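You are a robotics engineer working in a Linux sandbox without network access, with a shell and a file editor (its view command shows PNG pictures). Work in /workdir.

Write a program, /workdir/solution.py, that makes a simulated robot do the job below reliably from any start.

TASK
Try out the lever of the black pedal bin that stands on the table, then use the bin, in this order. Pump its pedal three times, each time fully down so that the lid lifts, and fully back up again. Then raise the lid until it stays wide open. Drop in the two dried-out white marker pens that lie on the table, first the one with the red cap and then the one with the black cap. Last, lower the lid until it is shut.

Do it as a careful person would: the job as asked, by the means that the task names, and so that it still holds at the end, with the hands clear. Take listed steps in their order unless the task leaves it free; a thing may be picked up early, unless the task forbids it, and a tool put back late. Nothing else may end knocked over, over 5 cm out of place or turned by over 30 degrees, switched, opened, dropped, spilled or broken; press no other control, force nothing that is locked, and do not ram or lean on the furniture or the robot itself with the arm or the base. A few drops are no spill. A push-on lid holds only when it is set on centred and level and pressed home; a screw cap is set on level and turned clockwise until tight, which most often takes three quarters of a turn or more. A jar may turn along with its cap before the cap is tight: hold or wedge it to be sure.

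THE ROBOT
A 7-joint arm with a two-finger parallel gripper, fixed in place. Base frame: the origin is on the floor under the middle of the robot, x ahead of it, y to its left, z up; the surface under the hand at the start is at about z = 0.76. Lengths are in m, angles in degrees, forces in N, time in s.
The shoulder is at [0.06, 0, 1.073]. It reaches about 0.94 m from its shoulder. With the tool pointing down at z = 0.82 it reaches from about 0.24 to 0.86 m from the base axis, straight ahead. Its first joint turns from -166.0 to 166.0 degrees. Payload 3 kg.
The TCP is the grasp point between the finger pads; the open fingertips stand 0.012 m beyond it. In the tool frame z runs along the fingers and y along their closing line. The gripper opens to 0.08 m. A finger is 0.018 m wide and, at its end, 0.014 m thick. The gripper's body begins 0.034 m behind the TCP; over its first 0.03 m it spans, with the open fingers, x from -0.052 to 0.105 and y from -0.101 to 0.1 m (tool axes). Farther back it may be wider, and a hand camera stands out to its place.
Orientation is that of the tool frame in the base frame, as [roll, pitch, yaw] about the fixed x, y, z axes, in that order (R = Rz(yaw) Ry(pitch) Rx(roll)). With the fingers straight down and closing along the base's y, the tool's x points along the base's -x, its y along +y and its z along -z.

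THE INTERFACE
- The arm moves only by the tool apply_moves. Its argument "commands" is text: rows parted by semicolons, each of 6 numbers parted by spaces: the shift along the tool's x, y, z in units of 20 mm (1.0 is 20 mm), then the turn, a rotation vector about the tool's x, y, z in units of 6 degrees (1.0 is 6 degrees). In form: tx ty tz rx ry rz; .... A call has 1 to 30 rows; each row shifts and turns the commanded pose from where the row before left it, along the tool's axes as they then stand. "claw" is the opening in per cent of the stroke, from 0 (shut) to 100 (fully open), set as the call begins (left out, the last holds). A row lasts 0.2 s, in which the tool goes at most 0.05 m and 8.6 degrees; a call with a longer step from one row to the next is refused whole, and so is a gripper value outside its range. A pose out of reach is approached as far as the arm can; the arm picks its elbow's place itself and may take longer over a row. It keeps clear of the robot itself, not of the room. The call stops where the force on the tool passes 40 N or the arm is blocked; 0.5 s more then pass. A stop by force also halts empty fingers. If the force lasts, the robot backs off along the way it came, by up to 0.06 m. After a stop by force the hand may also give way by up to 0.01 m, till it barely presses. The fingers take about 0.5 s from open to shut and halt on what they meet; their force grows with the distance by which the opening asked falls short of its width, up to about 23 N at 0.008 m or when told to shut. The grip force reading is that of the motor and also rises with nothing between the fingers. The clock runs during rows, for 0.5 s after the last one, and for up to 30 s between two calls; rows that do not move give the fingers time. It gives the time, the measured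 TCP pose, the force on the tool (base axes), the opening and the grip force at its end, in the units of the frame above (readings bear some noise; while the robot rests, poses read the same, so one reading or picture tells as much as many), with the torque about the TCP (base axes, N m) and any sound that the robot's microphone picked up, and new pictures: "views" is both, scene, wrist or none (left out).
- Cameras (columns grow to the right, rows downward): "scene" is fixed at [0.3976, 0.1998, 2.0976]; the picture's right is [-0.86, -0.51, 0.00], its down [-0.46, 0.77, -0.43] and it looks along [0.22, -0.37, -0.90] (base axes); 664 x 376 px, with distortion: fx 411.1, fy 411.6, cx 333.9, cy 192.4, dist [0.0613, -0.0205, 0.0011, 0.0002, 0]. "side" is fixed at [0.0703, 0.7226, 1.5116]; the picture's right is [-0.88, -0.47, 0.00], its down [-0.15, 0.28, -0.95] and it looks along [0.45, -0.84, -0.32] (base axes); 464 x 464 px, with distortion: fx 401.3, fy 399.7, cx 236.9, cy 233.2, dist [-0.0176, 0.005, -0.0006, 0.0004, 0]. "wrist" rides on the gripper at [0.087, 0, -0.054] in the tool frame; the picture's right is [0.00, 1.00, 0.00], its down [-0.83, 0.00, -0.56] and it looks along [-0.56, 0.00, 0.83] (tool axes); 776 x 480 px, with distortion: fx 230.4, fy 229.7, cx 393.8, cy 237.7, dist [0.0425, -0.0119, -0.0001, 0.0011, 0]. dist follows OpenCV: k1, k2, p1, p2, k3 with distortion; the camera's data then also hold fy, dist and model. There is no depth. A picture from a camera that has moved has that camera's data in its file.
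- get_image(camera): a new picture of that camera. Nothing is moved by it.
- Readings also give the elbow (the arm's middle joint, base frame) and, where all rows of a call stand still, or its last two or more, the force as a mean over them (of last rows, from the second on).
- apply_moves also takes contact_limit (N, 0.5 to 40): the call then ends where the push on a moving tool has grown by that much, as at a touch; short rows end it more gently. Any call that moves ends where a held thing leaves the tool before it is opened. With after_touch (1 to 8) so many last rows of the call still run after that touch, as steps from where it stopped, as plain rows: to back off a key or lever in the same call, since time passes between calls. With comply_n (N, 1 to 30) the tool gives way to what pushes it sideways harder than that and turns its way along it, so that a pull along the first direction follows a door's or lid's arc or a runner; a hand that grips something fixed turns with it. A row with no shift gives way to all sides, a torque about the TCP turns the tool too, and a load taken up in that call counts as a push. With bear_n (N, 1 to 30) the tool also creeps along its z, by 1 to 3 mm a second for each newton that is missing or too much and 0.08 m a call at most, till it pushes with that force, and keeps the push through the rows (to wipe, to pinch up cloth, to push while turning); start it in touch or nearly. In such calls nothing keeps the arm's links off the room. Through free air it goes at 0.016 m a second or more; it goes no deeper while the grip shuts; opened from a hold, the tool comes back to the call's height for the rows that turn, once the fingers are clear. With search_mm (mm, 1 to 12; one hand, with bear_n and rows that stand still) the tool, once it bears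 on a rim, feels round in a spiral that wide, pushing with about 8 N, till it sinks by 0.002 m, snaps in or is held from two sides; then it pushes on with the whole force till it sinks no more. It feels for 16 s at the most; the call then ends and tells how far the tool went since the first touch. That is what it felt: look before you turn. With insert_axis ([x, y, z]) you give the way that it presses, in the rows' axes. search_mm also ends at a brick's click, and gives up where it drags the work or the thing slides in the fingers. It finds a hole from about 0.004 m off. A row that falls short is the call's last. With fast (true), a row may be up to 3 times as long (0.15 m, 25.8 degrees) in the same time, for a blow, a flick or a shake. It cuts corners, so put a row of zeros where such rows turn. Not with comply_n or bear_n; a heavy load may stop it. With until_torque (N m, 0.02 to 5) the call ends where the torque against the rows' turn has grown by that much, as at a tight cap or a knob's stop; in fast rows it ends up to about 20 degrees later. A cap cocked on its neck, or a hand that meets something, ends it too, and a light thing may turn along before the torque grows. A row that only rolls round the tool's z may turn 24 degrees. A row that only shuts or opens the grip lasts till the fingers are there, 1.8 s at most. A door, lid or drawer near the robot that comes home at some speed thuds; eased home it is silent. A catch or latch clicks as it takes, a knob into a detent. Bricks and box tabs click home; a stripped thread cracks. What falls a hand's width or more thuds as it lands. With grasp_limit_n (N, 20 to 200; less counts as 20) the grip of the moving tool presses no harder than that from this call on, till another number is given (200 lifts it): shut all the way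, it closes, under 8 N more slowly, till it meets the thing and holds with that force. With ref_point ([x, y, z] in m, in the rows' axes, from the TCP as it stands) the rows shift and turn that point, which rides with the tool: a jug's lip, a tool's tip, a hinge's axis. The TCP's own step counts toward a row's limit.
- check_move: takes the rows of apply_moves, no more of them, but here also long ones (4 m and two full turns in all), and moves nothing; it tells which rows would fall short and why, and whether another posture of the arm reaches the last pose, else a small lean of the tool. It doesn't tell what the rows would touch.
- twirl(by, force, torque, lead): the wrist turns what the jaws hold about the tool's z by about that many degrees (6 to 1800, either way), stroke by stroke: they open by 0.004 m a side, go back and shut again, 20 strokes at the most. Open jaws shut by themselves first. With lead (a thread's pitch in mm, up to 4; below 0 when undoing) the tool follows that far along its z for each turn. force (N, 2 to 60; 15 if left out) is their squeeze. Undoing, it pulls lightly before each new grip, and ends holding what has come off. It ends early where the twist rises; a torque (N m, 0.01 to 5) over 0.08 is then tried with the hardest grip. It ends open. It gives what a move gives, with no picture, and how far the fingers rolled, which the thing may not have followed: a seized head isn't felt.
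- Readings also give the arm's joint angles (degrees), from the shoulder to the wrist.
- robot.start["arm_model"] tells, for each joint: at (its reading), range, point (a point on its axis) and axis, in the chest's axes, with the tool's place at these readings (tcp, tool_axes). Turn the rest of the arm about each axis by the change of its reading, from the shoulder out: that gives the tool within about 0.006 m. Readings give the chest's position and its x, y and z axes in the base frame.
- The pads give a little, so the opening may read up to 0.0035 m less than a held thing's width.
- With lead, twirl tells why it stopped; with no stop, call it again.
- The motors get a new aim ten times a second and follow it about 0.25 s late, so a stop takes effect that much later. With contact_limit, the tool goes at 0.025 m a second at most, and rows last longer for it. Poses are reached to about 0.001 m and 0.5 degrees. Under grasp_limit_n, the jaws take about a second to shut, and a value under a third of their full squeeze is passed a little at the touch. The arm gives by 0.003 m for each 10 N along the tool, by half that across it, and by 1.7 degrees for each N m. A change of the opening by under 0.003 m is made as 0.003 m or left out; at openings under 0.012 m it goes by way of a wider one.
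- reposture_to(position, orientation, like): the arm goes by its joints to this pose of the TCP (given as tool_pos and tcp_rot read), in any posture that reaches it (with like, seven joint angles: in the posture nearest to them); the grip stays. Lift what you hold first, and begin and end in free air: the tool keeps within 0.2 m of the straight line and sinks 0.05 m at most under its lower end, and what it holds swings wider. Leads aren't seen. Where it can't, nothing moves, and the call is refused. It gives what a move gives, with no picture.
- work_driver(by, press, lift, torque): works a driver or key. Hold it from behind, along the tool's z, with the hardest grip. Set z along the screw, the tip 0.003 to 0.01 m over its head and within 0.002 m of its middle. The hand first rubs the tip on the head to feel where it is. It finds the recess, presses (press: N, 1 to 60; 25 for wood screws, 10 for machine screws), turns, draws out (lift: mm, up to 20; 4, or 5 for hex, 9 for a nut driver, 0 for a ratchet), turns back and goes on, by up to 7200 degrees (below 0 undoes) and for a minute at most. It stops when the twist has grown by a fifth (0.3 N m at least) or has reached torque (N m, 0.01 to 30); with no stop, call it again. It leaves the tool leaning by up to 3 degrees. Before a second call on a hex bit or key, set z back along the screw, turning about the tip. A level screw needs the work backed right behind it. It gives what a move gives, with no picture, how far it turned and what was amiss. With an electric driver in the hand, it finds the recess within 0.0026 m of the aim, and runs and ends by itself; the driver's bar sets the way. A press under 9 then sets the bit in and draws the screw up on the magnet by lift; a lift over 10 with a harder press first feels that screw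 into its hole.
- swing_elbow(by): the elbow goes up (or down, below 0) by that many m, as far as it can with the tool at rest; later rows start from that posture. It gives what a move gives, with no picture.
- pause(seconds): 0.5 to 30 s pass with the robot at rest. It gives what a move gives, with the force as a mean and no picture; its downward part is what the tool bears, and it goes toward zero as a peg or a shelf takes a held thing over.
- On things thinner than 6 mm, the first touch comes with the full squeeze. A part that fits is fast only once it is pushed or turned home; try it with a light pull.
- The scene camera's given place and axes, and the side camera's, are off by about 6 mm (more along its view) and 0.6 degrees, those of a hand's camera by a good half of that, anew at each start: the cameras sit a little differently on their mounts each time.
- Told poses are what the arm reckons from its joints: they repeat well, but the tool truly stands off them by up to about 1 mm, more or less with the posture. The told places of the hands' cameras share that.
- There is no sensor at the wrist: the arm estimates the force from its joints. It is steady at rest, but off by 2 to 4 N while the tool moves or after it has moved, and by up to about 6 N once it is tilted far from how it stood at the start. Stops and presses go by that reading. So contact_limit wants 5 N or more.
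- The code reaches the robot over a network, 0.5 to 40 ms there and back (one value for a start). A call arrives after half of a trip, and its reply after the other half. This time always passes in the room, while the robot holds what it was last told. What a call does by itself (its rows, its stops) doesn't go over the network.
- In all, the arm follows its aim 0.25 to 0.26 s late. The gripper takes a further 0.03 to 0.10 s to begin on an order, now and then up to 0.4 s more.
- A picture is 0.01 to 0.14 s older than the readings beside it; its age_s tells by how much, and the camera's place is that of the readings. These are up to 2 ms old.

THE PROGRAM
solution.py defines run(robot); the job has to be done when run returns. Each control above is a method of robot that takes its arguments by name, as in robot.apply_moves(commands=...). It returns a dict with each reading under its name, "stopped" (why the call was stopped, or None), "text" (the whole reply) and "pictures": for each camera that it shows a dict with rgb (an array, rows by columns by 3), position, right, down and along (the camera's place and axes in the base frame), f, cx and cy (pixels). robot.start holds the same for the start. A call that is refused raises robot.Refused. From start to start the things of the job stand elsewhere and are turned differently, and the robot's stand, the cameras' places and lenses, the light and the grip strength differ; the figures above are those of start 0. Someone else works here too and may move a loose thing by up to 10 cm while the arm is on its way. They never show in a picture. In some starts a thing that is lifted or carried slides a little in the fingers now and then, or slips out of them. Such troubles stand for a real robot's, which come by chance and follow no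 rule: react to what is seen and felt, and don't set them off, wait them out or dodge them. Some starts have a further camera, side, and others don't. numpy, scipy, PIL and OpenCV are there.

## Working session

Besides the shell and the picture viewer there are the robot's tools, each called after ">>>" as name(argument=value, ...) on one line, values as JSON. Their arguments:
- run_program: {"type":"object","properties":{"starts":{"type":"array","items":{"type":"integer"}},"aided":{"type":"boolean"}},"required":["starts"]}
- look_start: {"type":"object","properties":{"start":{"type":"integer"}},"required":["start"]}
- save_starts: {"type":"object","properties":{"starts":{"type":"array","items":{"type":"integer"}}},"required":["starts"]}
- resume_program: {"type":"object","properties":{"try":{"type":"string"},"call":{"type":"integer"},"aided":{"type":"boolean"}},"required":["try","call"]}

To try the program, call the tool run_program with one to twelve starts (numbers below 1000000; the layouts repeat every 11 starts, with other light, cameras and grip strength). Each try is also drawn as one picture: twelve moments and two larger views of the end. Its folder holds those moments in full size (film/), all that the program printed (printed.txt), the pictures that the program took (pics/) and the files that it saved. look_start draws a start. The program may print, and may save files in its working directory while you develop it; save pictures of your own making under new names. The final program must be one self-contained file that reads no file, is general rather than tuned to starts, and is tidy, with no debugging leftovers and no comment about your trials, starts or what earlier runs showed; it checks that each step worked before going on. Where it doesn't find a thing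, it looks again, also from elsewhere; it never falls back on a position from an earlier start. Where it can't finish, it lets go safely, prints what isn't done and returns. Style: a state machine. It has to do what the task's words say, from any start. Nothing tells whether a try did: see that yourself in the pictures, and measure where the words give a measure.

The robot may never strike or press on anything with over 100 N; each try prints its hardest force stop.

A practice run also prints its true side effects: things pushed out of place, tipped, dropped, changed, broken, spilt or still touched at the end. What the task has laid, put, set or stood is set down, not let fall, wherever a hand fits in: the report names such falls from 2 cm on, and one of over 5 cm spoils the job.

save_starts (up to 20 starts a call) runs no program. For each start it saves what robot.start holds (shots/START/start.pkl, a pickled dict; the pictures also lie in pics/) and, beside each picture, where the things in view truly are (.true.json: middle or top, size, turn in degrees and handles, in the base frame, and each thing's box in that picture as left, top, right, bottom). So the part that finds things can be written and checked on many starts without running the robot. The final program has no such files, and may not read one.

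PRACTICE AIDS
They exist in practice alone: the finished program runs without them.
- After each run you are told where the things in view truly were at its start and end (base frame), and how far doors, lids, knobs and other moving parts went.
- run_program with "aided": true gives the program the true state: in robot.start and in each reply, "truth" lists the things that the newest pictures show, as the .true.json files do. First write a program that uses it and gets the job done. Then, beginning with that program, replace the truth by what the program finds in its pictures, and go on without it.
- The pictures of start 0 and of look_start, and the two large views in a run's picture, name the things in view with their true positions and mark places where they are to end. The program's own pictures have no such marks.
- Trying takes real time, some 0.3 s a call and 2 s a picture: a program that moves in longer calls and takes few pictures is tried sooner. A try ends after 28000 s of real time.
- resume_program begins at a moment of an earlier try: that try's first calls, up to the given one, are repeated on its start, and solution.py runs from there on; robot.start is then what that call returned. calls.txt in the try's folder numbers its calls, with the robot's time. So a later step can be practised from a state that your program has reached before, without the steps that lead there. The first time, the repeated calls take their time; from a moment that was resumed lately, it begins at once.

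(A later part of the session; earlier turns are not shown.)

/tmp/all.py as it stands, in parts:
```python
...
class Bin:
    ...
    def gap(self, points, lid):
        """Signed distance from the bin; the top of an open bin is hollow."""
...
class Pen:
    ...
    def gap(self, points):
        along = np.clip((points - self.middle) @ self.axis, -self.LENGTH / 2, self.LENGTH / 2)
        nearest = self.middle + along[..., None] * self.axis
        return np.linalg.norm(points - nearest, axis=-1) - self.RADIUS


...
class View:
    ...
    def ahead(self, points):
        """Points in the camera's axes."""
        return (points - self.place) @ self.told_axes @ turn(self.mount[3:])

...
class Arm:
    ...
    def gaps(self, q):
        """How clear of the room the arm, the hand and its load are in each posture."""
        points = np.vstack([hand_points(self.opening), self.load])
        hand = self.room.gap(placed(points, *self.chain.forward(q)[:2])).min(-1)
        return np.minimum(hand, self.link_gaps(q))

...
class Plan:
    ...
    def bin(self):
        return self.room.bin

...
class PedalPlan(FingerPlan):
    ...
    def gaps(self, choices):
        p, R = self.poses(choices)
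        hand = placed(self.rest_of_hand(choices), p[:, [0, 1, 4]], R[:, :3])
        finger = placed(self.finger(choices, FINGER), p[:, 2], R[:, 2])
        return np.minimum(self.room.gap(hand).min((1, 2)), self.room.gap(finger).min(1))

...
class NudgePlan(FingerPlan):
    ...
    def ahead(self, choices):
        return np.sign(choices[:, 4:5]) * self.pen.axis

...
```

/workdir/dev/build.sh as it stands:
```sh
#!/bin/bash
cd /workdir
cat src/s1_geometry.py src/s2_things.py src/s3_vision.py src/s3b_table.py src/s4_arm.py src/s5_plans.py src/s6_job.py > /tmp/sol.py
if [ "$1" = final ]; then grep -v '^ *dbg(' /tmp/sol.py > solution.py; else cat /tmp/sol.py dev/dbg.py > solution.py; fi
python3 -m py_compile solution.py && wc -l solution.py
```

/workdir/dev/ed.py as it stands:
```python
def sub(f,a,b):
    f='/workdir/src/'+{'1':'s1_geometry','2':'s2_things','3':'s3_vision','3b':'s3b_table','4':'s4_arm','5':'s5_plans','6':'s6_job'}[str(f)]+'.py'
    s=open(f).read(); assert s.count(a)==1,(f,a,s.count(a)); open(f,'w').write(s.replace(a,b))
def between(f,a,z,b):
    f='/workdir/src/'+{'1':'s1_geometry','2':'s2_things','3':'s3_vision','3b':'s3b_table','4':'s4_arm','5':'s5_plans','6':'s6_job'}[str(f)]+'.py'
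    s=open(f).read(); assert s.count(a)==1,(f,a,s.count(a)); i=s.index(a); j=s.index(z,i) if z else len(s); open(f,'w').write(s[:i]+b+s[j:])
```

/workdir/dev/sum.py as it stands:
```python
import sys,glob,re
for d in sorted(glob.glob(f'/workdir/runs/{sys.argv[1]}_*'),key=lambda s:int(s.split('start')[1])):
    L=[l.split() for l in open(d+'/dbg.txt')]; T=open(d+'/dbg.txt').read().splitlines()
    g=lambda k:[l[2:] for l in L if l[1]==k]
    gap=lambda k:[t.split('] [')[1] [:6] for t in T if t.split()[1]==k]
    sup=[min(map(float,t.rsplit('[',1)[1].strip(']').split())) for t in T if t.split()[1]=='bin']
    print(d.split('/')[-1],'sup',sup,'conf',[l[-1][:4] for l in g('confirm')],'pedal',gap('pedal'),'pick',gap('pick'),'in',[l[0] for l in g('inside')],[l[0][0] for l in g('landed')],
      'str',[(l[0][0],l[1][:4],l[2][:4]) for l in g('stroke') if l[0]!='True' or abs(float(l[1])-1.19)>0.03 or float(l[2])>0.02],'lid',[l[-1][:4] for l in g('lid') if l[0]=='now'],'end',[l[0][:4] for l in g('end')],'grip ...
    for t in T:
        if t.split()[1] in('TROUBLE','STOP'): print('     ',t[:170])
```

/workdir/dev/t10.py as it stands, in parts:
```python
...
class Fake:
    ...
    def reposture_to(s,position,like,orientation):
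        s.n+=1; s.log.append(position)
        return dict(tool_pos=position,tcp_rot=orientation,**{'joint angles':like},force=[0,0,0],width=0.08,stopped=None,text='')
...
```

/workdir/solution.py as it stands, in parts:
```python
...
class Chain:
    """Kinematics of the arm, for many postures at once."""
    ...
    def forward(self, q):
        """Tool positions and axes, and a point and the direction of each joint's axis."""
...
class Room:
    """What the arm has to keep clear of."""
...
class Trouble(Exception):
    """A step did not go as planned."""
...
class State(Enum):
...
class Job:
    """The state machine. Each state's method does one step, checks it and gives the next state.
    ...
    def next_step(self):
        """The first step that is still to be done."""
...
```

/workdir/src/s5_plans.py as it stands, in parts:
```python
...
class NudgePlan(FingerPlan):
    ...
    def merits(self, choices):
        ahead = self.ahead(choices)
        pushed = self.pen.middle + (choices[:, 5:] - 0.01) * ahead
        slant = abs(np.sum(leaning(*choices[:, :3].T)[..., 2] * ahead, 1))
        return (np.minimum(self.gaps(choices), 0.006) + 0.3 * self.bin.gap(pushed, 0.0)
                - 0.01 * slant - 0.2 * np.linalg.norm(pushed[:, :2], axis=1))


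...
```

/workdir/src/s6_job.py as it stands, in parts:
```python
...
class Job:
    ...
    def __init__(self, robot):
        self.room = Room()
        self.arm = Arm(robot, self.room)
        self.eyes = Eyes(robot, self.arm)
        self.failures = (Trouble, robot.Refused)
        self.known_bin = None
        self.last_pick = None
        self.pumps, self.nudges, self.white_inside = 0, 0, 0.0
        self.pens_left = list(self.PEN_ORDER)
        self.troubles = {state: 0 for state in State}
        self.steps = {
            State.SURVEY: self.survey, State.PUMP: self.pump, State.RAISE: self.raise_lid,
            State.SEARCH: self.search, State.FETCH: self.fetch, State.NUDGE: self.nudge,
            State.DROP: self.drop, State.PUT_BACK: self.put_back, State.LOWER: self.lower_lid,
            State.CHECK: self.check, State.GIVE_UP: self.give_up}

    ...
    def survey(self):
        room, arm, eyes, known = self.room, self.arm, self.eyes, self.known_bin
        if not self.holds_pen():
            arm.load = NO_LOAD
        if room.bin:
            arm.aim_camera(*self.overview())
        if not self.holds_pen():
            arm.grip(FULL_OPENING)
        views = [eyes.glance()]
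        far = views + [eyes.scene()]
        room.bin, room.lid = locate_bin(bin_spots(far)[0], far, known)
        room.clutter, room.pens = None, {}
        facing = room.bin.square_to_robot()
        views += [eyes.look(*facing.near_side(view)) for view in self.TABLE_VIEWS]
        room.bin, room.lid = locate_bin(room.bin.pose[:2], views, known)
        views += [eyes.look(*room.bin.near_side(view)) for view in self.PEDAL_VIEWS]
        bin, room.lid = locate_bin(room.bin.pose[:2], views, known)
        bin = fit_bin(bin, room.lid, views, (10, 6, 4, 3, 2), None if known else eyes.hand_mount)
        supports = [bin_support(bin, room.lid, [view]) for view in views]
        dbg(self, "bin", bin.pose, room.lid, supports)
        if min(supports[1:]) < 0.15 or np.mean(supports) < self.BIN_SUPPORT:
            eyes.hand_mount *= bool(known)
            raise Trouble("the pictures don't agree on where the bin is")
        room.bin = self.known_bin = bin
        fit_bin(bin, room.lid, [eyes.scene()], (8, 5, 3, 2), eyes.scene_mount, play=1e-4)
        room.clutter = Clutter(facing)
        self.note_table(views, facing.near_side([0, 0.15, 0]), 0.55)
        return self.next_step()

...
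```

```bash
cd /workdir; python3 - <<'E'
import sys; sys.path.insert(0,'dev')
from ed import *
sub(6,'''        if min(supports[1:]) < 0.15 or np.mean(supports) < self.BIN_SUPPORT:
''','''        weak_views = sum(support < 0.15 for support in supports[1:])
        if weak_views > (1 if known else 0) or np.mean(supports) < self.BIN_SUPPORT:
''')
sub(6,'''        self.failures = (Trouble, robot.Refused)
''','''        # The fits raise the last two where a picture shows nothing to fit.
        self.failures = (Trouble, robot.Refused, ValueError, cv2.error)
''')
sub(5,'''        ahead = self.ahead(choices)
        pushed = self.pen.middle + (choices[:, 5:] - 0.01) * ahead
''','''        ahead, gaps = self.ahead(choices), self.gaps(choices)
        pushed = self.pen.middle + (choices[:, 5:] - 0.01) * ahead
''')
sub(5,'''        return (np.minimum(self.gaps(choices), 0.006) + 0.3 * self.bin.gap(pushed, 0.0)
                - 0.01 * slant''','''        return (np.minimum(3 * gaps, 0.018) + 0.3 * self.bin.gap(pushed, 0.0)
                - 0.01 * slant''')
E
dev/build.sh; cat dev/t24.py
```

```text
1639 solution.py
from t8 import *
import sys
i=int(sys.argv[1]); room,arm=setup(i); B=room.bin
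pl=PedalPlan(room); c,q=arm.choose(pl); print('pedal',c,pl.gaps(c[None]))
room.lid=Bin.WIDE_OPEN
for bearing in (60,100,150,190):
    row=[]
    for r,ang in ((0.133,0),(0.145,0)):
        b=np.radians(bearing); m=B.world(r*heading(b))+0.009*UP; a=heading(b+np.pi/2+np.radians(ang))@B.axes.T
        pen=Pen('red',m-0.0205*a,a); room.pens={'red':pen}; pl=NudgePlan(room,pen)
        try:
            c,q=arm.choose(pl); row.append('%s %6.3f'%(c,pl.gaps(c[None])[0]))
            m2=m+(c[5]-0.012)*pl.ahead(c[None])[0]; pen=Pen('red',m2-0.0205*a,a); room.pens={'red':pen}; pl=PickPlan(room,pen); c,q=arm.choose(pl); row.append('then %.3f |'%pl.gaps(c[None])[0])
        except Trouble: row.append('   -  ')
    print(i,bearing,*row,flush=True)
```

```bash
cd /workdir; python3 - <<'E'
import sys; sys.path.insert(0,'dev')
from ed import *
between(5,'''        return (np.minimum(3 * gaps, 0.018)''','''

class LidPlan''','''        return (np.minimum(gaps, 0.006) + 2 * np.minimum(gaps, 0) + 0.3 * self.bin.gap(pushed, 0.0)
                - 0.01 * slant - 0.2 * np.linalg.norm(pushed[:, :2], axis=1))
''')
E
dev/build.sh; cd dev; (timeout 500 python3 t24.py 3 > /tmp/a.txt 2>&1 &  timeout 500 python3 t24.py 5 > /tmp/b.txt 2>&1; wait); cat /tmp/a.txt /tmp/b.txt
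```

```text
1639 solution.py
pedal [0.461 0.068 0.23  0.041 0.167 0.029] [0.016]
3 60 [-0.572  0.534  1.795 -0.526  0.627  0.12 ]  0.006 then 0.016 | [0.142 0.373 1.638 0.242 0.636 0.12 ]  0.006 then 0.018 |
3 100 [-0.552  0.155  2.679 -0.678 -0.466  0.12 ]  0.006 then 0.009 | [-0.823  0.475 -0.807  0.506 -0.618  0.12 ]  0.006 then 0.013 |
3 150 [-0.724  0.352 -2.919  0.17  -0.525  0.12 ]  0.006 then 0.016 | [-0.536  0.371 -3.02   0.346 -0.874  0.12 ]  0.006 then 0.016 |
3 190 [-0.569 -0.09  -2.824  0.227  0.988  0.04 ]  0.009 then -0.020 | [-0.533 -0.086 -2.889  0.651  0.408  0.04 ]  0.007 then -0.016 |
pedal [0.464 0.096 0.257 0.676 0.167 0.03 ] [0.016]
5 60 [-0.397  0.7    2.709  0.432  0.732  0.12 ]  0.006 then 0.016 | [-0.322  0.371  2.583  0.511  0.857  0.12 ]  0.006 then 0.017 |
5 100 [-0.9   -0.333  0.117  0.801 -0.149  0.12 ]  0.006 then 0.009 | [-0.9   -0.255 -0.035  0.471 -0.334  0.12 ]  0.006 then 0.014 |
5 150 [-0.797 -0.185 -2.084  0.591 -0.51   0.108]  0.000 then 0.016 | [-0.271 -0.376 -2.094 -0.113 -0.722  0.12 ] -0.001 then 0.016 |
5 190 [-0.727 -0.322 -2.029  0.619  0.884  0.04 ]  0.005    -   [-0.376 -0.162 -2.138  0.144  0.701  0.042]  0.005    -  
```

```bash
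cd /workdir; cat > dev/harness_states.py <<'E'


_drop, _fetch = Job.drop, Job.fetch


def fetch(self):
    if not self.__dict__.get("lost"):
        self.lost = True
        del self.room.pens["red"]
        self.last_pick = None
        return self.next_step()
    return _fetch(self)


def drop(self):
    if not self.__dict__.get("laid"):
        self.laid = True
        return State.PUT_BACK
    if self.pens_left[0] == "black":
        self.troubles[State.DROP] = 9
        raise Trouble("harness")
    return _drop(self)


Job.drop, Job.fetch = drop, fetch
Job.PUMPS = 0
E
dev/build.sh; cat dev/harness_states.py >> solution.py
```

```text
1639 solution.py
```

>>> run_program(starts=[21,26])

```text
start 21: the program ran to its end; ended at 405 s after 206 calls; force stops 0; side effects: none; picture: runs/014_start21/film.png
truly, at the start (base frame, m): pedal middle [0.603, -0.461, 0.799], turned to -0.0 degrees (shut 0.0, open 6.0); pedal bin lid middle [0.497, -0.566, 1.123], turned to -0.0 degrees (shut 0.0, open 94.0); marker pen middle [0.2, -0.513, 0.769], turned -170.0 degrees; pedal bin middle [0.496, -0.567, 0.932], turned 135.0 degrees; marker pen middle [0.232, -0.346, 0.769], turned 39.0 degrees
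truly, at the end (base frame, m): pedal middle [0.603, -0.461, 0.799], turned to -0.0 degrees (shut 0.0, open 6.0); pedal bin lid middle [0.392, -0.672, 1.234], turned to 94.0 degrees (shut 0.0, open 94.0); marker pen middle [0.468, -0.56, 0.793], turned 75.0 degrees; pedal bin middle [0.496, -0.567, 0.932], turned 135.0 degrees; marker pen middle [0.169, -0.392, 0.769], turned 41.0 degrees
truly, parts that move: pedal turns from 0 (shut) to 6 (open) degrees: -0 at the start, -0 to -0 on the way, -0 at the end; pedal bin lid turns from 0 (shut) to 94 (open) degrees: -0 at the start, -0 to 94 on the way, 94 at the end; iron heat dial turns from 0 (shut) to 270 (open) degrees: 0 at the start, 0 to 0 on the way, 0 at the end
Trying to pick up a pen: the red pen slipped out of the fingers.
Trying to pick up a pen: the black pen is no longer under the hand.
Trying to drop the pen into the bin: harness.
Not done: dropping the black pen in, shutting the lid.

start 26: the program ran to its end; ended at 311 s after 162 calls; force stops 0; side effects: none; picture: runs/014_start26/film.png
truly, at the start (base frame, m): pedal middle [0.677, -0.454, 0.799], turned to -0.0 degrees (shut 0.0, open 6.0); pedal bin lid middle [0.572, -0.559, 1.123], turned to -0.0 degrees (shut 0.0, open 94.0); marker pen middle [0.17, -0.557, 0.769], turned -11.0 degrees; pedal bin middle [0.571, -0.56, 0.932], turned 135.0 degrees; marker pen middle [0.187, -0.344, 0.769], turned -100.0 degrees
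truly, at the end (base frame, m): pedal middle [0.677, -0.454, 0.799], turned to -0.0 degrees (shut 0.0, open 6.0); pedal bin lid middle [0.467, -0.665, 1.234], turned to 94.0 degrees (shut 0.0, open 94.0); marker pen middle [0.576, -0.545, 0.794], turned 71.0 degrees; pedal bin middle [0.571, -0.56, 0.932], turned 135.0 degrees; marker pen middle [0.188, -0.343, 0.769], turned -100.0 degrees
truly, parts that move: pedal turns from 0 (shut) to 6 (open) degrees: -0 at the start, -0 to -0 on the way, -0 at the end; pedal bin lid turns from 0 (shut) to 94 (open) degrees: -0 at the start, -0 to 94 on the way, 94 at the end; iron heat dial turns from 0 (shut) to 270 (open) degrees: 0 at the start, 0 to 0 on the way, 0 at the end
Trying to pick up a pen: the red pen is no longer under the hand.
Trying to drop the pen into the bin: harness.
Not done: dropping the black pen in, shutting the lid.
```

```bash
cd /workdir; for r in 014_start21 014_start26; do echo == $r; cut -c1-200 runs/$r/dbg.txt; done
```

```text
== 014_start21
0 SURVEY
29 bin [0.4970 -0.5676 0.7873] 0.0000 [0.6468 0.4132 0.3868 0.6920 0.4757]
29 pen black 0.6315 [0.2322 -0.3446 0.7690] [0.7854 0.6190 0.0000] 0.3462
29 pen red 0.6161 [0.2010 -0.5129 0.7690] [-0.9850 -0.1726 -0.0000] 0.3011
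29 RAISE
29 lid 52.9 [-85.8 14.4 69.1 128 -117 80.4 42.9]
45 confirm [0.4702 1.18 -7.88] 0.6695
56 swung None [-0.2000 -2.3 2.5] False
59 lid now 1.64
59 FETCH
59 SEARCH
65 pen red 0.6384 [0.2009 -0.5137 0.7690] [-0.9857 -0.1684 -0.0000] 0.3013
65 pen black 0.6357 [0.2313 -0.3449 0.7690] [0.7780 0.6282 0.0000] 0.3464
65 FETCH
78 pen black 0.6399 [0.2320 -0.3448 0.7690] [0.7804 0.6252 0.0000] 0.3459
78 pen red 0.5381 [0.2013 -0.5134 0.7690] [-0.9854 -0.1701 -0.0000] 0.3009
78 pick [-0.0008 -0.0122 -0.0131 0.0006 -0.7459] [0.0220] [-79.2 5.01 0.4761 133 1.06 42 -88.6]
93 grip 0.0154 41.9 [-0.6000 -0.4000 1.8]
96 STOP stopped in row 5: the held thing left the tool; the commanded pose is now the measured one p [ 0.1619 -0.5064  0.9445] f [-1.   1.5  2.7]
96 TROUBLE the red pen slipped out of the fingers
96 SURVEY
136 bin [0.4969 -0.5672 0.7794] 1.64 [0.6523 0.4923 0.3657 0.6117 0.6115]
136 pen red 0.6607 [0.1742 -0.5206 0.7690] [-0.9850 -0.1726 -0.0000] 0.3262
136 pen black 0.6144 [0.2324 -0.3441 0.7690] [0.7831 0.6219 0.0000] 0.3462
136 FETCH
160 pen red 0.6524 [0.1746 -0.5208 0.7690] [-0.9847 -0.1744 -0.0000] 0.3258
160 pen black 0.6393 [0.2318 -0.3446 0.7690] [0.7788 0.6272 0.0000] 0.3463
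160 pen black 0.2899 [0.2364 -0.3410 0.7690] [0.7336 0.6796 0.0000] 0.3452
160 pick [0.0007 -0.0098 0.0749 -0.0000 -0.4750] [0.0220] [-82.2 5.6 1.34 132 -6.55 42.5 -85.5]
175 grip 0.0157 42.1 [-1.5 0.5000 1.8]
178 DROP
178 PUT_BACK
188 SURVEY
225 bin [0.4968 -0.5671 0.7793] 1.64 [0.6333 0.5003 0.3347 0.6127 0.5998]
225 pen red 0.6922 [0.1734 -0.5200 0.7690] [-0.9875 -0.1579 -0.0000] 0.3269
225 pen black 0.6287 [0.2319 -0.3444 0.7690] [0.7823 0.6229 0.0000] 0.3462
225 FETCH
249 pen red 0.6776 [0.1729 -0.5206 0.7690] [-0.9850 -0.1724 -0.0000] 0.3273
249 pen black 0.6445 [0.2318 -0.3448 0.7690] [0.7819 0.6234 0.0000] 0.3460
249 pick [-0.0002 0.0020 -0.0291 0.0004 -0.5332] [0.0220] [-82 5.56 -0.2172 132 2.5 42.4 -94.1]
264 grip 0.0157 41.8 [-1.4 1.6 2.7]
268 DROP
268 drop [0.1074 0.1368 1.31 -0.0247 0.0066 -0.0079] [0.0283] [-62.6 9.32 12.8 83.8 -11.9 85.2 55.9]
276 confirm [0.0554 0.0001 0.6390] 0.7451
282 landed True
291 inside 0.9583
291 FETCH
299 pen black 0.6835 [0.2312 -0.3455 0.7690] [0.7836 0.6212 0.0000] 0.3461
299 pick [0.0021 -0.7556 0.6646 -0.0042 0.5412] [0.0159] [-53.7 -7.26 0.9397 147 -28.7 70.5 -30.7]
311 TROUBLE the black pen is no longer under the hand
311 SURVEY
348 bin [0.4969 -0.5671 0.7782] 1.64 [0.6326 0.6131 0.3483 0.6116 0.5959]
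348 pen black 0.6444 [0.1701 -0.3901 0.7690] [0.7807 0.6249 0.0000] 0.3717
348 pen black 0.2292 [-0.0900 -0.7195 0.7690] [0.3041 0.9526 0.0000] 0.6065
348 FETCH
371 pen black 0.6606 [0.1698 -0.3914 0.7690] [0.7796 0.6263 0.0000] 0.3715
371 pick [-0.0066 0.0429 -0.0051 -0.0133 -0.5200] [0.0051] [-79.6 -16.6 0.0004 158 0.2353 37.6 59]
386 grip 0.0157 42.4 [-1.1 1.5 1.1]
390 DROP
390 TROUBLE harness
390 GIVE_UP
== 014_start26
0 SURVEY
22 bin [0.5717 -0.5583 0.7875] 0.0000 [0.3953 0.3398 0.4544 0.6844 0.3605]
22 pen red 0.6607 [0.1705 -0.5536 0.7690] [0.9824 -0.1866 0.0000] 0.4013
22 pen black 0.3925 [0.1892 -0.3418 0.7690] [-0.1803 -0.9836 -0.0000] 0.4396
22 pen black 0.2663 [0.1948 -0.3014 0.7690] [0.0668 0.9978 0.0000] 0.4562
22 RAISE
22 lid 52.9 [-54 20.4 41.7 115 -114 81.3 39.3]
36 confirm [-1.29 -0.0365 -13.7] 0.7263
47 swung None [2.2 -0.6000 3] False
50 lid now 1.64
50 FETCH
50 SEARCH
56 pen red 0.6900 [0.1706 -0.5535 0.7690] [0.9816 -0.1911 0.0000] 0.3999
56 pen black 0.4613 [0.1883 -0.3417 0.7690] [-0.1620 -0.9868 -0.0000] 0.4394
56 FETCH
65 pen red 0.6210 [0.1702 -0.5537 0.7690] [0.9826 -0.1859 -0.0000] 0.4003
65 pen black 0.5265 [0.1921 -0.3024 0.7690] [0.0570 0.9984 0.0000] 0.4568
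65 pick [0.0005 -0.0243 0.0394 -0.0001 0.6102] [0.0220] [-82.1 11.4 -0.1602 124 -2.92 45.7 -68.1]
78 grip 0.0157 22.8 [-1 -0.3000 0.9000]
80 DROP
80 PUT_BACK
91 SURVEY
124 bin [0.5713 -0.5583 0.7869] 1.64 [0.5846 0.4456 0.5392 0.6792 0.4922]
124 pen red 0.6500 [0.1715 -0.5507 0.7690] [0.9795 -0.2016 0.0000] 0.4001
124 pen black 0.2868 [0.1892 -0.3417 0.7690] [-0.1811 -0.9835 -0.0000] 0.4393
124 FETCH
151 pen red 0.6256 [0.1708 -0.5504 0.7690] [0.9792 -0.2031 0.0000] 0.4007
151 pen black 0.5486 [0.1897 -0.3435 0.7690] [-0.0582 -0.9983 -0.0000] 0.4381
151 pick [0.0047 0.0708 0.1645 -0.0000 0.4983] [0.0220] [-81 12 0.9413 122 -12.2 49.2 -64.2]
162 TROUBLE the red pen is no longer under the hand
162 SURVEY
201 bin [0.5713 -0.5583 0.7858] 1.64 [0.5703 0.4496 0.5314 0.6868 0.4853]
201 pen red 0.6369 [0.1943 -0.6064 0.7690] [0.9553 -0.2955 0.0000] 0.3802
201 pen red 0.6274 [0.1936 -0.6065 0.7690] [0.9553 -0.2955 0.0000] 0.3809
201 pen black 0.2923 [0.1894 -0.3416 0.7690] [-0.1785 -0.9839 -0.0000] 0.4392
201 FETCH
227 pen red 0.6522 [0.1932 -0.6069 0.7690] [0.9472 -0.3206 -0.0000] 0.3813
227 pick [0.0117 0.2061 0.2782 0.0005 0.5824] [0.0220] [-77.1 23.9 0.4331 104 -17.7 58.9 -59.7]
239 grip 0.0162 22.8 [-0.9000 -3 1.5]
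242 DROP
242 drop [-0.0605 0.0192 -1.95 0.0030 0.0111 -0.0122] [0.0251] [-48.6 20.1 2.28 68 0.9748 88.7 -115]
250 confirm [0.2168 -0.7250 0.0999] 0.5574
257 landed True
263 inside 0.9722
263 SEARCH
265 inside 1.01
271 pen black 0.4664 [0.1886 -0.3420 0.7690] [-0.1604 -0.9871 -0.0000] 0.4402
271 pen black 0.2367 [0.3950 -0.0775 0.7690] [-0.2385 -0.9711 -0.0000] 0.5129
271 FETCH
280 pen black 0.5308 [0.1888 -0.3420 0.7690] [-0.1784 -0.9840 -0.0000] 0.4400
280 pen black 0.2072 [0.1705 -0.1119 0.7690] [0.1721 0.9851 0.0000] 0.6007
280 pick [-0.0000 0.0130 0.0731 -0.0004 0.5961] [0.0220] [-74.3 -23.5 -0.0298 163 2.57 44.3 23.3]
293 grip 0.0160 22.8 [1.8 -1.1 1.1]
296 DROP
296 TROUBLE harness
296 GIVE_UP
```

View /workdir/runs/014_start21/film.png

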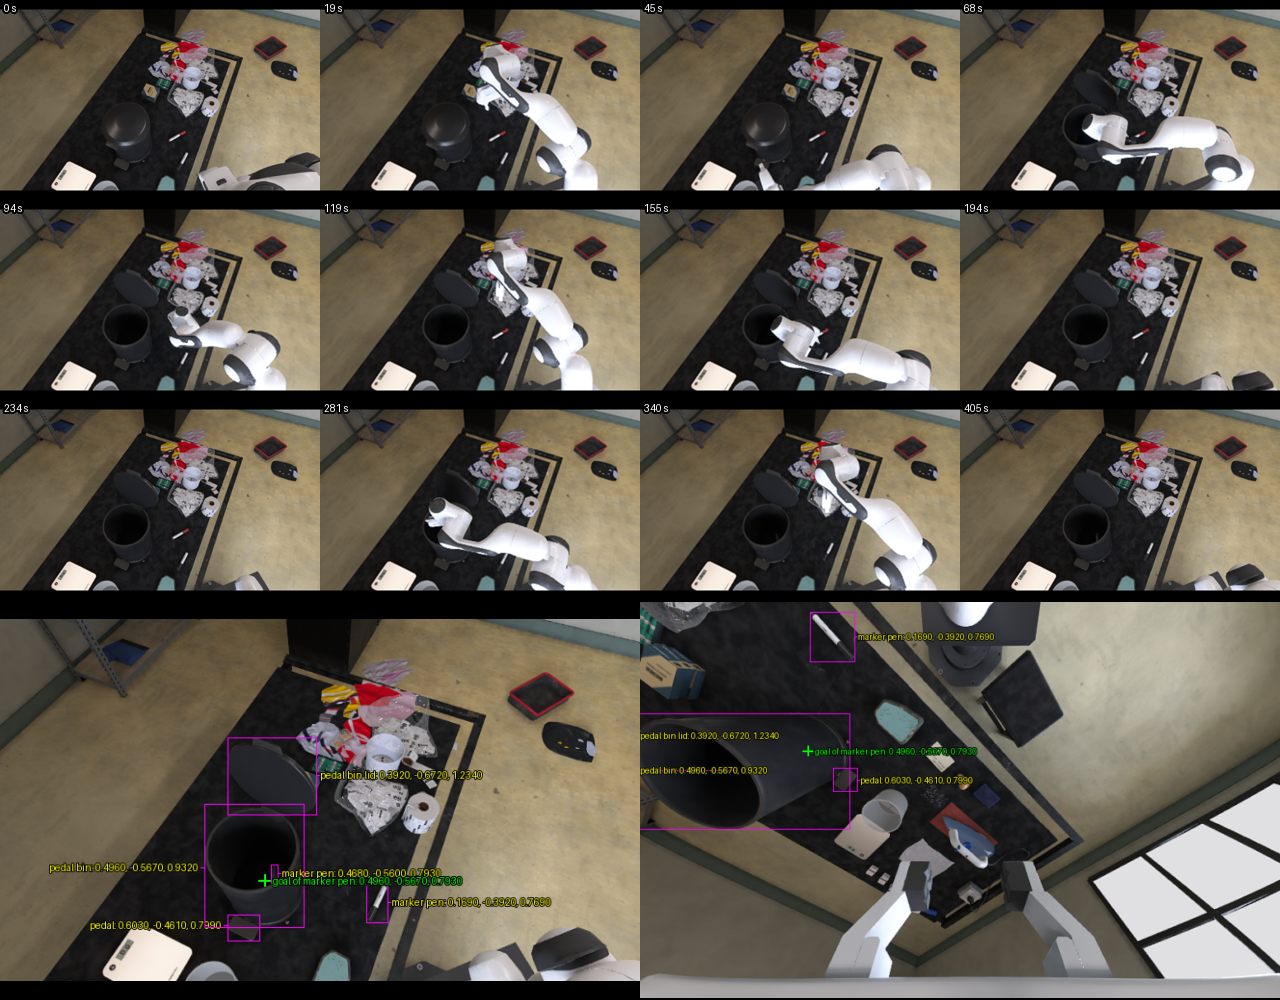

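```bash
cd /workdir; dev/build.sh; tail -3 solution.py
```

```text
1639 solution.py


Arm.take = take
```

>>> run_program(starts=[31,32,33,34,35,36,37,38,39,40,41])

```text
start 31: the program ran to its end; ended at 317 s after 170 calls; force stops 0; side effects: none; picture: runs/015_start31/film.png
truly, at the start (base frame, m): pedal middle [0.8, 0.143, 0.799], turned to -0.0 degrees (shut 0.0, open 6.0); pedal bin lid middle [0.8, -0.006, 1.123], turned to -0.0 degrees (shut 0.0, open 94.0); marker pen middle [0.615, -0.247, 0.769], turned 107.0 degrees; pedal bin middle [0.8, -0.007, 0.932], turned 180.0 degrees; marker pen middle [0.383, -0.089, 0.769], turned -56.0 degrees
truly, at the end (base frame, m): pedal middle [0.798, 0.143, 0.799], turned to -0.0 degrees (shut 0.0, open 6.0); pedal bin lid middle [0.799, -0.006, 1.123], turned to -0.0 degrees (shut 0.0, open 94.0); marker pen middle [0.811, 0.013, 0.792], turned -34.0 degrees; pedal bin middle [0.799, -0.007, 0.932], turned -180.0 degrees; marker pen middle [0.79, -0.006, 0.803], turned 19.0 degrees
truly, parts that move: pedal turns from 0 (shut) to 6 (open) degrees: -0 at the start, -0 to 6.5 on the way, -0 at the end; pedal bin lid turns from 0 (shut) to 94 (open) degrees: -0 at the start, -0 to 94 on the way, -0 at the end; kitchen scale tare button slides from 0 (shut) to 2 (open) mm: -0 at the start, -0 to -0 on the way, -0 at the end
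Trying to pick up a pen: the red pen is no longer under the hand.
The job is done.

start 32: the program ran to its end; ended at 315 s after 170 calls; force stops 0; side effects: none; picture: runs/015_start32/film.png
truly, at the start (base frame, m): pedal middle [0.602, -0.461, 0.799], turned to -0.0 degrees (shut 0.0, open 6.0); pedal bin lid middle [0.497, -0.566, 1.123], turned to -0.0 degrees (shut 0.0, open 94.0); marker pen middle [0.199, -0.513, 0.769], turned -170.0 degrees; pedal bin middle [0.496, -0.567, 0.932], turned 135.0 degrees; marker pen middle [0.232, -0.346, 0.769], turned 39.0 degrees
truly, at the end (base frame, m): pedal middle [0.603, -0.461, 0.799], turned to -0.0 degrees (shut 0.0, open 6.0); pedal bin lid middle [0.497, -0.566, 1.123], turned to -0.0 degrees (shut 0.0, open 94.0); marker pen middle [0.484, -0.54, 0.793], turned -153.0 degrees; pedal bin middle [0.497, -0.567, 0.932], turned 135.0 degrees; marker pen middle [0.517, -0.584, 0.793], turned -122.0 degrees
truly, parts that move: pedal turns from 0 (shut) to 6 (open) degrees: -0 at the start, -0 to 6.5 on the way, -0 at the end; pedal bin lid turns from 0 (shut) to 94 (open) degrees: -0 at the start, -0 to 94 on the way, -0 at the end; iron heat dial turns from 0 (shut) to 270 (open) degrees: 0 at the start, 0 to 0 on the way, 0 at the end
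Trying to pick up a pen: the black pen is no longer under the hand.
The job is done.

start 33: the program ran to its end; ended at 319 s after 172 calls; force stops 0; side effects: none; picture: runs/015_start33/film.png
truly, at the start (base frame, m): pedal middle [0.754, 0.1, 0.799], turned to -0.0 degrees (shut 0.0, open 6.0); pedal bin lid middle [0.754, -0.049, 1.123], turned to -0.0 degrees (shut 0.0, open 94.0); marker pen middle [0.588, -0.134, 0.769], turned -104.0 degrees; pedal bin middle [0.754, -0.05, 0.932], turned 180.0 degrees; marker pen middle [0.411, -0.084, 0.769], turned -136.0 degrees
truly, at the end (base frame, m): pedal middle [0.754, 0.1, 0.799], turned to -0.0 degrees (shut 0.0, open 6.0); pedal bin lid middle [0.754, -0.049, 1.123], turned to -0.0 degrees (shut 0.0, open 94.0); marker pen middle [0.74, -0.035, 0.794], turned 86.0 degrees; pedal bin middle [0.754, -0.05, 0.932], turned -180.0 degrees; marker pen middle [0.768, -0.039, 0.806], turned 154.0 degrees
truly, parts that move: pedal turns from 0 (shut) to 6 (open) degrees: -0 at the start, -0 to 6.5 on the way, -0 at the end; pedal bin lid turns from 0 (shut) to 94 (open) degrees: -0 at the start, -0 to 94 on the way, -0 at the end; iron heat dial turns from 0 (shut) to 270 (open) degrees: 0 at the start, 0 to 0 on the way, 0 at the end
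Trying to pick up a pen: the black pen is no longer under the hand.
The job is done.

start 34: the program ran to its end; ended at 250 s after 139 calls; force stops 0; side effects: none; picture: runs/015_start34/film.png
truly, at the start (base frame, m): pedal middle [0.8, 0.148, 0.799], turned to -0.0 degrees (shut 0.0, open 6.0); pedal bin lid middle [0.8, -0.001, 1.123], turned to -0.0 degrees (shut 0.0, open 94.0); marker pen middle [0.634, -0.277, 0.769], turned 110.0 degrees; pedal bin middle [0.8, -0.002, 0.932], turned 180.0 degrees; marker pen middle [0.399, -0.074, 0.769], turned -145.0 degrees
truly, at the end (base frame, m): pedal middle [0.8, 0.148, 0.799], turned to -0.0 degrees (shut 0.0, open 6.0); pedal bin lid middle [0.8, -0.001, 1.123], turned to -0.0 degrees (shut 0.0, open 94.0); marker pen middle [0.834, 0.005, 0.792], turned 122.0 degrees; pedal bin middle [0.8, -0.002, 0.932], turned 180.0 degrees; marker pen middle [0.758, -0.045, 0.792], turned 131.0 degrees
truly, parts that move: pedal turns from 0 (shut) to 6 (open) degrees: -0 at the start, -0 to 6.5 on the way, -0 at the end; pedal bin lid turns from 0 (shut) to 94 (open) degrees: -0 at the start, -0 to 94 on the way, -0 at the end; iron heat dial turns from 0 (shut) to 270 (open) degrees: 0 at the start, 0 to 0 on the way, 0 at the end; kitchen scale tare button slides from 0 (shut) to 2 (open) mm: -0 at the start, -0 to -0 on the way, -0 at the end; top thread box lid turns from 0 (shut) to 150 (open) degrees: -0 at the start, -0 to -0 on the way, -0 at the end
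The job is done.

start 35: the program ran to its end; ended at 238 s after 129 calls; force stops 0; side effects: none; picture: runs/015_start35/film.png
truly, at the start (base frame, m): pedal middle [0.668, -0.464, 0.799], turned to -0.0 degrees (shut 0.0, open 6.0); pedal bin lid middle [0.562, -0.569, 1.123], turned to -0.0 degrees (shut 0.0, open 94.0); marker pen middle [0.18, -0.532, 0.769], turned 165.0 degrees; pedal bin middle [0.561, -0.57, 0.932], turned 135.0 degrees; marker pen middle [0.269, -0.328, 0.769], turned 90.0 degrees
truly, at the end (base frame, m): pedal middle [0.668, -0.464, 0.799], turned to -0.0 degrees (shut 0.0, open 6.0); pedal bin lid middle [0.562, -0.569, 1.123], turned to -0.0 degrees (shut 0.0, open 94.0); marker pen middle [0.517, -0.536, 0.792], turned 51.0 degrees; pedal bin middle [0.561, -0.57, 0.932], turned 135.0 degrees; marker pen middle [0.562, -0.62, 0.794], turned -173.0 degrees
truly, parts that move: pedal turns from 0 (shut) to 6 (open) degrees: -0 at the start, -0 to 6.5 on the way, -0 at the end; pedal bin lid turns from 0 (shut) to 94 (open) degrees: -0 at the start, -0 to 94 on the way, -0 at the end; kitchen scale tare button slides from 0 (shut) to 2 (open) mm: -0 at the start, -0 to -0 on the way, -0 at the end
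The job is done.

start 36: the program ran to its end; ended at 291 s after 155 calls; force stops 0; side effects: none; picture: runs/015_start36/film.png
truly, at the start (base frame, m): pedal middle [0.668, -0.455, 0.799], turned to -0.0 degrees (shut 0.0, open 6.0); pedal bin lid middle [0.562, -0.561, 1.123], turned to -0.0 degrees (shut 0.0, open 94.0); marker pen middle [0.332, -0.368, 0.769], turned -67.0 degrees; pedal bin middle [0.562, -0.561, 0.932], turned 135.0 degrees; marker pen middle [0.364, -0.291, 0.769], turned 135.0 degrees
truly, at the end (base frame, m): pedal middle [0.667, -0.455, 0.799], turned to -0.0 degrees (shut 0.0, open 6.0); pedal bin lid middle [0.562, -0.561, 1.123], turned to -0.0 degrees (shut 0.0, open 94.0); marker pen middle [0.564, -0.555, 0.793], turned 16.0 degrees; pedal bin middle [0.561, -0.561, 0.932], turned 135.0 degrees; marker pen middle [0.579, -0.586, 0.804], turned -74.0 degrees
truly, parts that move: pedal turns from 0 (shut) to 6 (open) degrees: -0 at the start, -0 to 6.5 on the way, -0 at the end; pedal bin lid turns from 0 (shut) to 94 (open) degrees: -0 at the start, -0 to 94 on the way, -0 at the end
Trying to drop the pen into the bin: it found no way there; nothing moved.
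The job is done.

start 37: the program ran to its end; ended at 227 s after 125 calls; force stops 0; side effects: none; picture: runs/015_start37/film.png
truly, at the start (base frame, m): pedal middle [0.677, -0.454, 0.799], turned to -0.0 degrees (shut 0.0, open 6.0); pedal bin lid middle [0.572, -0.559, 1.123], turned to -0.0 degrees (shut 0.0, open 94.0); marker pen middle [0.17, -0.557, 0.769], turned -11.0 degrees; pedal bin middle [0.571, -0.56, 0.932], turned 135.0 degrees; marker pen middle [0.187, -0.344, 0.769], turned -100.0 degrees
truly, at the end (base frame, m): pedal middle [0.678, -0.455, 0.799], turned to -0.0 degrees (shut 0.0, open 6.0); pedal bin lid middle [0.572, -0.56, 1.123], turned to -0.0 degrees (shut 0.0, open 94.0); marker pen middle [0.609, -0.553, 0.792], turned 96.0 degrees; pedal bin middle [0.571, -0.561, 0.932], turned 135.0 degrees; marker pen middle [0.625, -0.626, 0.793], turned 40.0 degrees
truly, parts that move: pedal turns from 0 (shut) to 6 (open) degrees: -0 at the start, -0 to 6.5 on the way, -0 at the end; pedal bin lid turns from 0 (shut) to 94 (open) degrees: -0 at the start, -0 to 94 on the way, -0 at the end; iron heat dial turns from 0 (shut) to 270 (open) degrees: 0 at the start, 0 to 0 on the way, 0 at the end; kitchen scale tare button slides from 0 (shut) to 2 (open) mm: -0 at the start, -0 to -0 on the way, -0 at the end
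The job is done.

start 38: the program ran to its end; ended at 245 s after 137 calls; force stops 0; side effects: none; picture: runs/015_start38/film.png
truly, at the start (base frame, m): pedal middle [0.744, 0.1, 0.799], turned to -0.0 degrees (shut 0.0, open 6.0); pedal bin lid middle [0.744, -0.049, 1.123], turned to -0.0 degrees (shut 0.0, open 94.0); marker pen middle [0.673, -0.258, 0.769], turned -125.0 degrees; pedal bin middle [0.744, -0.05, 0.932], turned 180.0 degrees; marker pen middle [0.405, -0.176, 0.769], turned -161.0 degrees
truly, at the end (base frame, m): pedal middle [0.744, 0.1, 0.799], turned to -0.0 degrees (shut 0.0, open 6.0); pedal bin lid middle [0.744, -0.049, 1.123], turned to -0.0 degrees (shut 0.0, open 94.0); marker pen middle [0.767, -0.055, 0.792], turned -92.0 degrees; pedal bin middle [0.744, -0.05, 0.932], turned 180.0 degrees; marker pen middle [0.779, -0.07, 0.807], turned -156.0 degrees
truly, parts that move: pedal turns from 0 (shut) to 6 (open) degrees: -0 at the start, -0 to 6.5 on the way, -0 at the end; pedal bin lid turns from 0 (shut) to 94 (open) degrees: -0 at the start, -0 to 94 on the way, -0 at the end; iron heat dial turns from 0 (shut) to 270 (open) degrees: 0 at the start, 0 to 0 on the way, 0 at the end; top thread box lid turns from 0 (shut) to 150 (open) degrees: -0 at the start, -0 to -0 on the way, -0 at the end; middle thread box lid turns from 0 (shut) to 150 (open) degrees: -0 at the start, -0 to -0 on the way, -0 at the end; bottom thread box lid turns from 0 (shut) to 150 (open) degrees: -0 at the start, -0 to -0 on the way, -0 at the end
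The job is done.

start 39: the program ran to its end; ended at 375 s after 205 calls; force stops 0; side effects: none; picture: runs/015_start39/film.png
truly, at the start (base frame, m): pedal middle [0.63, -0.489, 0.799], turned to -0.0 degrees (shut 0.0, open 6.0); pedal bin lid middle [0.525, -0.594, 1.123], turned to -0.0 degrees (shut 0.0, open 94.0); marker pen middle [0.333, -0.561, 0.769], turned -129.0 degrees; pedal bin middle [0.524, -0.595, 0.932], turned 135.0 degrees; marker pen middle [0.371, -0.366, 0.769], turned -45.0 degrees
truly, at the end (base frame, m): pedal middle [0.629, -0.487, 0.799], turned to -0.0 degrees (shut 0.0, open 6.0); pedal bin lid middle [0.524, -0.593, 1.123], turned to -0.0 degrees (shut 0.0, open 94.0); marker pen middle [0.51, -0.653, 0.792], turned -162.0 degrees; pedal bin middle [0.523, -0.594, 0.932], turned 135.0 degrees; marker pen middle [0.522, -0.567, 0.793], turned 0.0 degrees
truly, parts that move: pedal turns from 0 (shut) to 6 (open) degrees: -0 at the start, -0 to 6.5 on the way, -0 at the end; pedal bin lid turns from 0 (shut) to 94 (open) degrees: -0 at the start, -0 to 94 on the way, -0 at the end
Trying to pick up a pen: the red pen slipped out of the fingers.
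Trying to pick up a pen: the black pen is no longer under the hand.
The job is done.

start 40: the program ran to its end; ended at 308 s after 160 calls; force stops 0; side effects: none; picture: runs/015_start40/film.png
truly, at the start (base frame, m): pedal middle [0.648, -0.506, 0.799], turned to -0.0 degrees (shut 0.0, open 6.0); pedal bin lid middle [0.543, -0.612, 1.123], turned to -0.0 degrees (shut 0.0, open 94.0); marker pen middle [0.29, -0.632, 0.769], turned 126.0 degrees; pedal bin middle [0.542, -0.612, 0.932], turned 135.0 degrees; marker pen middle [0.388, -0.503, 0.769], turned -131.0 degrees
truly, at the end (base frame, m): pedal middle [0.648, -0.506, 0.799], turned to -0.0 degrees (shut 0.0, open 6.0); pedal bin lid middle [0.543, -0.612, 1.123], turned to -0.0 degrees (shut 0.0, open 94.0); marker pen middle [0.506, -0.602, 0.793], turned 94.0 degrees; pedal bin middle [0.542, -0.612, 0.932], turned 135.0 degrees; marker pen middle [0.611, -0.601, 0.792], turned 82.0 degrees
truly, parts that move: pedal turns from 0 (shut) to 6 (open) degrees: -0 at the start, -0 to 6.5 on the way, -0 at the end; pedal bin lid turns from 0 (shut) to 94 (open) degrees: -0 at the start, -0 to 94 on the way, -0 at the end; iron heat dial turns from 0 (shut) to 270 (open) degrees: 0 at the start, 0 to 0 on the way, 0 at the end
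Trying to pick up a pen: the black pen is no longer under the hand.
The job is done.

start 41: the program ran to its end; ended at 250 s after 140 calls; force stops 0; side effects: none; picture: runs/015_start41/film.png
truly, at the start (base frame, m): pedal middle [0.578, -0.437, 0.799], turned to -0.0 degrees (shut 0.0, open 6.0); pedal bin lid middle [0.473, -0.542, 1.123], turned to -0.0 degrees (shut 0.0, open 94.0); marker pen middle [0.286, -0.651, 0.769], turned 45.0 degrees; pedal bin middle [0.472, -0.543, 0.932], turned 135.0 degrees; marker pen middle [0.228, -0.327, 0.769], turned -119.0 degrees
truly, at the end (base frame, m): pedal middle [0.578, -0.437, 0.799], turned to -0.0 degrees (shut 0.0, open 6.0); pedal bin lid middle [0.473, -0.542, 1.123], turned to -0.0 degrees (shut 0.0, open 94.0); marker pen middle [0.432, -0.496, 0.792], turned 35.0 degrees; pedal bin middle [0.472, -0.543, 0.932], turned 135.0 degrees; marker pen middle [0.437, -0.584, 0.792], turned 4.0 degrees
truly, parts that move: pedal turns from 0 (shut) to 6 (open) degrees: -0 at the start, -0 to 6.5 on the way, -0 at the end; pedal bin lid turns from 0 (shut) to 94 (open) degrees: -0 at the start, -0 to 94 on the way, -0 at the end; iron heat dial turns from 0 (shut) to 270 (open) degrees: 0 at the start, 0 to 0 on the way, 0 at the end; top thread box lid turns from 0 (shut) to 150 (open) degrees: -0 at the start, -0 to -0 on the way, -0 at the end; middle thread box lid turns from 0 (shut) to 150 (open) degrees: -0 at the start, -0 to -0 on the way, -0 at the end; bottom thread box lid turns from 0 (shut) to 150 (open) degrees: -0 at the start, -0 to -0 on the way, -0 at the end
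The job is done.
```

```bash
cd /workdir; python3 dev/sum.py 015; grep -B4 -A4 TROUBLE runs/015_start36/dbg.txt | cut -c1-200
```

```text
015_start31 sup [0.4049, 0.3729] conf ['0.60', '0.70', '0.48', '0.63', '0.72'] pedal ['0.0029'] pick ['0.0220', '0.0220', '0.0220'] in ['0.3833', '1.67'] ['T', 'T'] str [] lid ['1.64', '0.00'] end ['0.00'] grip ['0156', '0156']
      135 TROUBLE the red pen is no longer under the hand
015_start32 sup [0.3575, 0.3787] conf ['0.59', '0.69', '0.63', '0.71', '0.73'] pedal ['0.0159'] pick ['0.0220', '0.0164', '0.0168'] in ['0.6000', '1.57'] ['T', 'T'] str [('T', '1.2', '0.06'), ('T', '1.2', '0.08'), ('T', '1.2', '0.08')] lid ['1.66', '0.00'] end ['0.00'] grip ['0156', '0154']
      188 TROUBLE the black pen is no longer under the hand
015_start33 sup [0.3963, 0.453] conf ['0.62', '0.68', '0.75', '0.68', '0.69'] pedal ['0.0163'] pick ['0.0162', '0.0220', '0.0220'] in ['0.8889', '1.6'] ['T', 'T'] str [('T', '1.19', '0.03'), ('T', '1.19', '0.08'), ('T', '1.19', '0.08')] lid ['1.66', '0.00'] end ['0.00'] grip ['0160', '0160']
      191 TROUBLE the black pen is no longer under the hand
015_start34 sup [0.4037] conf ['0.60', '0.66', '0.70', '0.70', '0.72'] pedal ['-0.001'] pick ['0.0220', '0.0220'] in ['0.8472', '1.74'] ['T', 'T'] str [] lid ['1.66', '0.00'] end ['0.00'] grip ['0157', '0157']
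015_start35 sup [0.4582] conf ['0.59', '0.70', '0.76', '0.69', '0.71'] pedal ['-0.000'] pick ['0.0220', '0.0220'] in ['0.2472', '2.21'] ['T', 'T'] str [] lid ['1.66', '0.00'] end ['0.00'] grip ['0156', '0156']
015_start36 sup [0.4429, 0.1933] conf ['0.52', '0.71', '0.65', '0.74', '0.72'] pedal ['0.0160'] pick ['0.0220', '0.0198'] in ['0.9306', '1.72'] ['T', 'T'] str [] lid ['1.64', '0.00'] end ['0.00'] grip ['0157', '0160']
      186 TROUBLE it found no way there; nothing moved
015_start37 sup [0.3582] conf ['0.50', '0.70', '0.44', '0.55', '0.75'] pedal ['-0.004'] pick ['0.0220', '0.0220'] in ['1.05', '2.34'] ['T', 'T'] str [] lid ['1.64', '0.00'] end ['0.00'] grip ['0158', '0159']
015_start38 sup [0.4403] conf ['0.59', '0.69', '0.66', '0.66', '0.72'] pedal ['0.0158'] pick ['0.0201', '0.0215'] in ['1.09', '2.03'] ['T', 'T'] str [] lid ['1.66', '0.00'] end ['0.00'] grip ['0161', '0161']
015_start39 sup [0.2932, 0.3556, 0.3478] conf ['0.58', '0.62', '0.69', '0.62', '0.69'] pedal ['0.0159'] pick ['0.0217', '0.0211', '0.0161', '0.0220'] in ['1.04', '2.06'] ['T', 'T'] str [] lid ['1.64', '0.01'] end ['0.00'] grip ['0168', '0159', '0159']
      135 STOP stopped in row 4: the held thing left the tool; the commanded pose is now the measured one p [ 0.3233 -0.5731  0.842 ] f [0.5 1.1 0.9]
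      137 TROUBLE the red pen slipped out of the fingers
      256 TROUBLE the black pen is no longer under the hand
015_start40 sup [0.398, 0.3443] conf ['0.54', '0.68', '0.65', '0.68', '0.66'] pedal ['0.0161'] pick ['0.0220', '0.0166', '0.0220'] in ['1.04', '2'] ['T', 'T'] str [('T', '1.2', '0.03')] lid ['1.64', '0.00'] end ['0.01'] grip ['0156', '0161']
      181 TROUBLE the black pen is no longer under the hand
015_start41 sup [0.3826] conf ['0.54', '0.70', '0.72', '0.78', '0.73'] pedal ['0.0161'] pick ['0.0219', '0.0163'] in ['0.8639', '2.04'] ['T', 'T'] str [('T', '1.19', '0.03')] lid ['1.64', '0.00'] end ['0.00'] grip ['0159', '0154']
168 pick [0.0122 0.3292 0.6407 0.0007 0.9608] [0.0198] [-16.6 -19.9 -15.7 162 118 -1.6 55.2]
183 grip 0.0160 33.5 [1.3 0.1000 1.7]
186 DROP
186 drop [-0.0757 -0.0086 -3.07 -0.0058 0.0360 -0.0200] [0.0266] [-48.3 14.8 0.7861 76.1 3.34 86.5 -51.6]
186 TROUBLE it found no way there; nothing moved
186 SURVEY
222 bin [0.5608 -0.5609 0.7842] 1.64 [0.5490 0.5725 0.1933 0.3935 0.5328]
222 DROP
222 drop [-0.0304 0.1730 1.82 0.0155 -0.0033 -0.0120] [0.0308] [-44.3 20.4 -2.77 68.5 -4.56 82.7 29.1]
```

```bash
cd /workdir; grep -n -E " 18[2-9]\.[0-9] s" runs/015_start36/calls.txt; awk '$1>182 && $1<192' runs/015_start36/moves.txt | cut -c1-200; cp solution.py /tmp/debug_solution.py
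cat >> solution.py <<'E'


def run(robot):
    room = Room()
    import pickle
    start = dict(robot.start)
    model = pickle.loads(bytes.fromhex("MODELHEX"))
    for k, v in model.items():
        start.setdefault(k, v)
    chain = Chain(start)
    q0 = np.radians(robot.start["joint angles"])
    goal = np.radians([-48.3, 14.8, 0.7861, 76.1, 3.34, 86.5, -51.6])
    for share in (1 / 2, 1 / 3, 1 / 4, 1 / 6, 1 / 12, 1 / 6, 1 / 4, 1 / 3, 1 / 2):
        q = q0 + share * (goal - q0)
        p, R = (v[0] for v in chain.forward(q[None])[:2])
        angles = Rotation.from_matrix(R).as_euler("xyz", degrees=True)
        try:
            r = robot.reposture_to(position=p.tolist(), orientation=angles.tolist(), like=np.degrees(q).tolist())
            print(round(share, 2), "ok", np.degrees(q).round(), r["joint angles"], p.round(3))
        except robot.Refused as e:
            print(round(share, 2), "refused", np.degrees(q).round(), p.round(3), e)
E
ls shots | head -30
```

```text
99:99 183.2 s apply_moves
100:100 184.7 s apply_moves
101:101 186.2 s apply_moves
102:102 189.9 s reposture_to
183.2 p [ 0.3554 -0.2818  0.7767] miss [0.1 0.  0.1] f [1.3 0.1 1.7] tq [-0.02, 0.32, 0.03] w 0.0160 q [-31  19 -11 148 151  25  17]  
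184.7 p [ 0.3539 -0.2816  0.8672] miss [-1.1 -0.1  0.2] f [ 1.7 -0.6  0.9] tq [0.1, 0.21, -0.18] w 0.0160 q [-31   2  -9 152 140  13  29]  
186.2 p [ 0.3322 -0.2482  0.9467] miss [ 0.8  1.  -0.3] f [ 0.6  0.8 -1.1] tq [-0.07, 0.08, -0.19] w 0.0160 q [-19 -20 -13 162 118  -1  56]  
189.9 p [ 0.5989 -0.1363  1.2025] miss [-0.2 -0.4  0.2] f [ 0.   1.2 -1.3] tq [0.03, 0.11, -0.18] w 0.0160 q [-11 -18 -10 133  78  41  38]  
191.8 p [0.5656 0.0285 1.34  ] miss [ 0.3  0.3 -0.4] f [ 0.4  1.4 -3.2] tq [0.29, -0.26, 0.19] w 0.0160 q [ -4 -15  -6 104  39  84  19]  
0
1
10
11
12
13
14
15
16
17
18
19
2
3
4
5
6
7
8
9
```

>>> save_starts(starts=[36])

```text
shots/36: start.pkl, pics/000_scene.true.json, pics/000_wrist.true.json, pics/000_side.true.json
```

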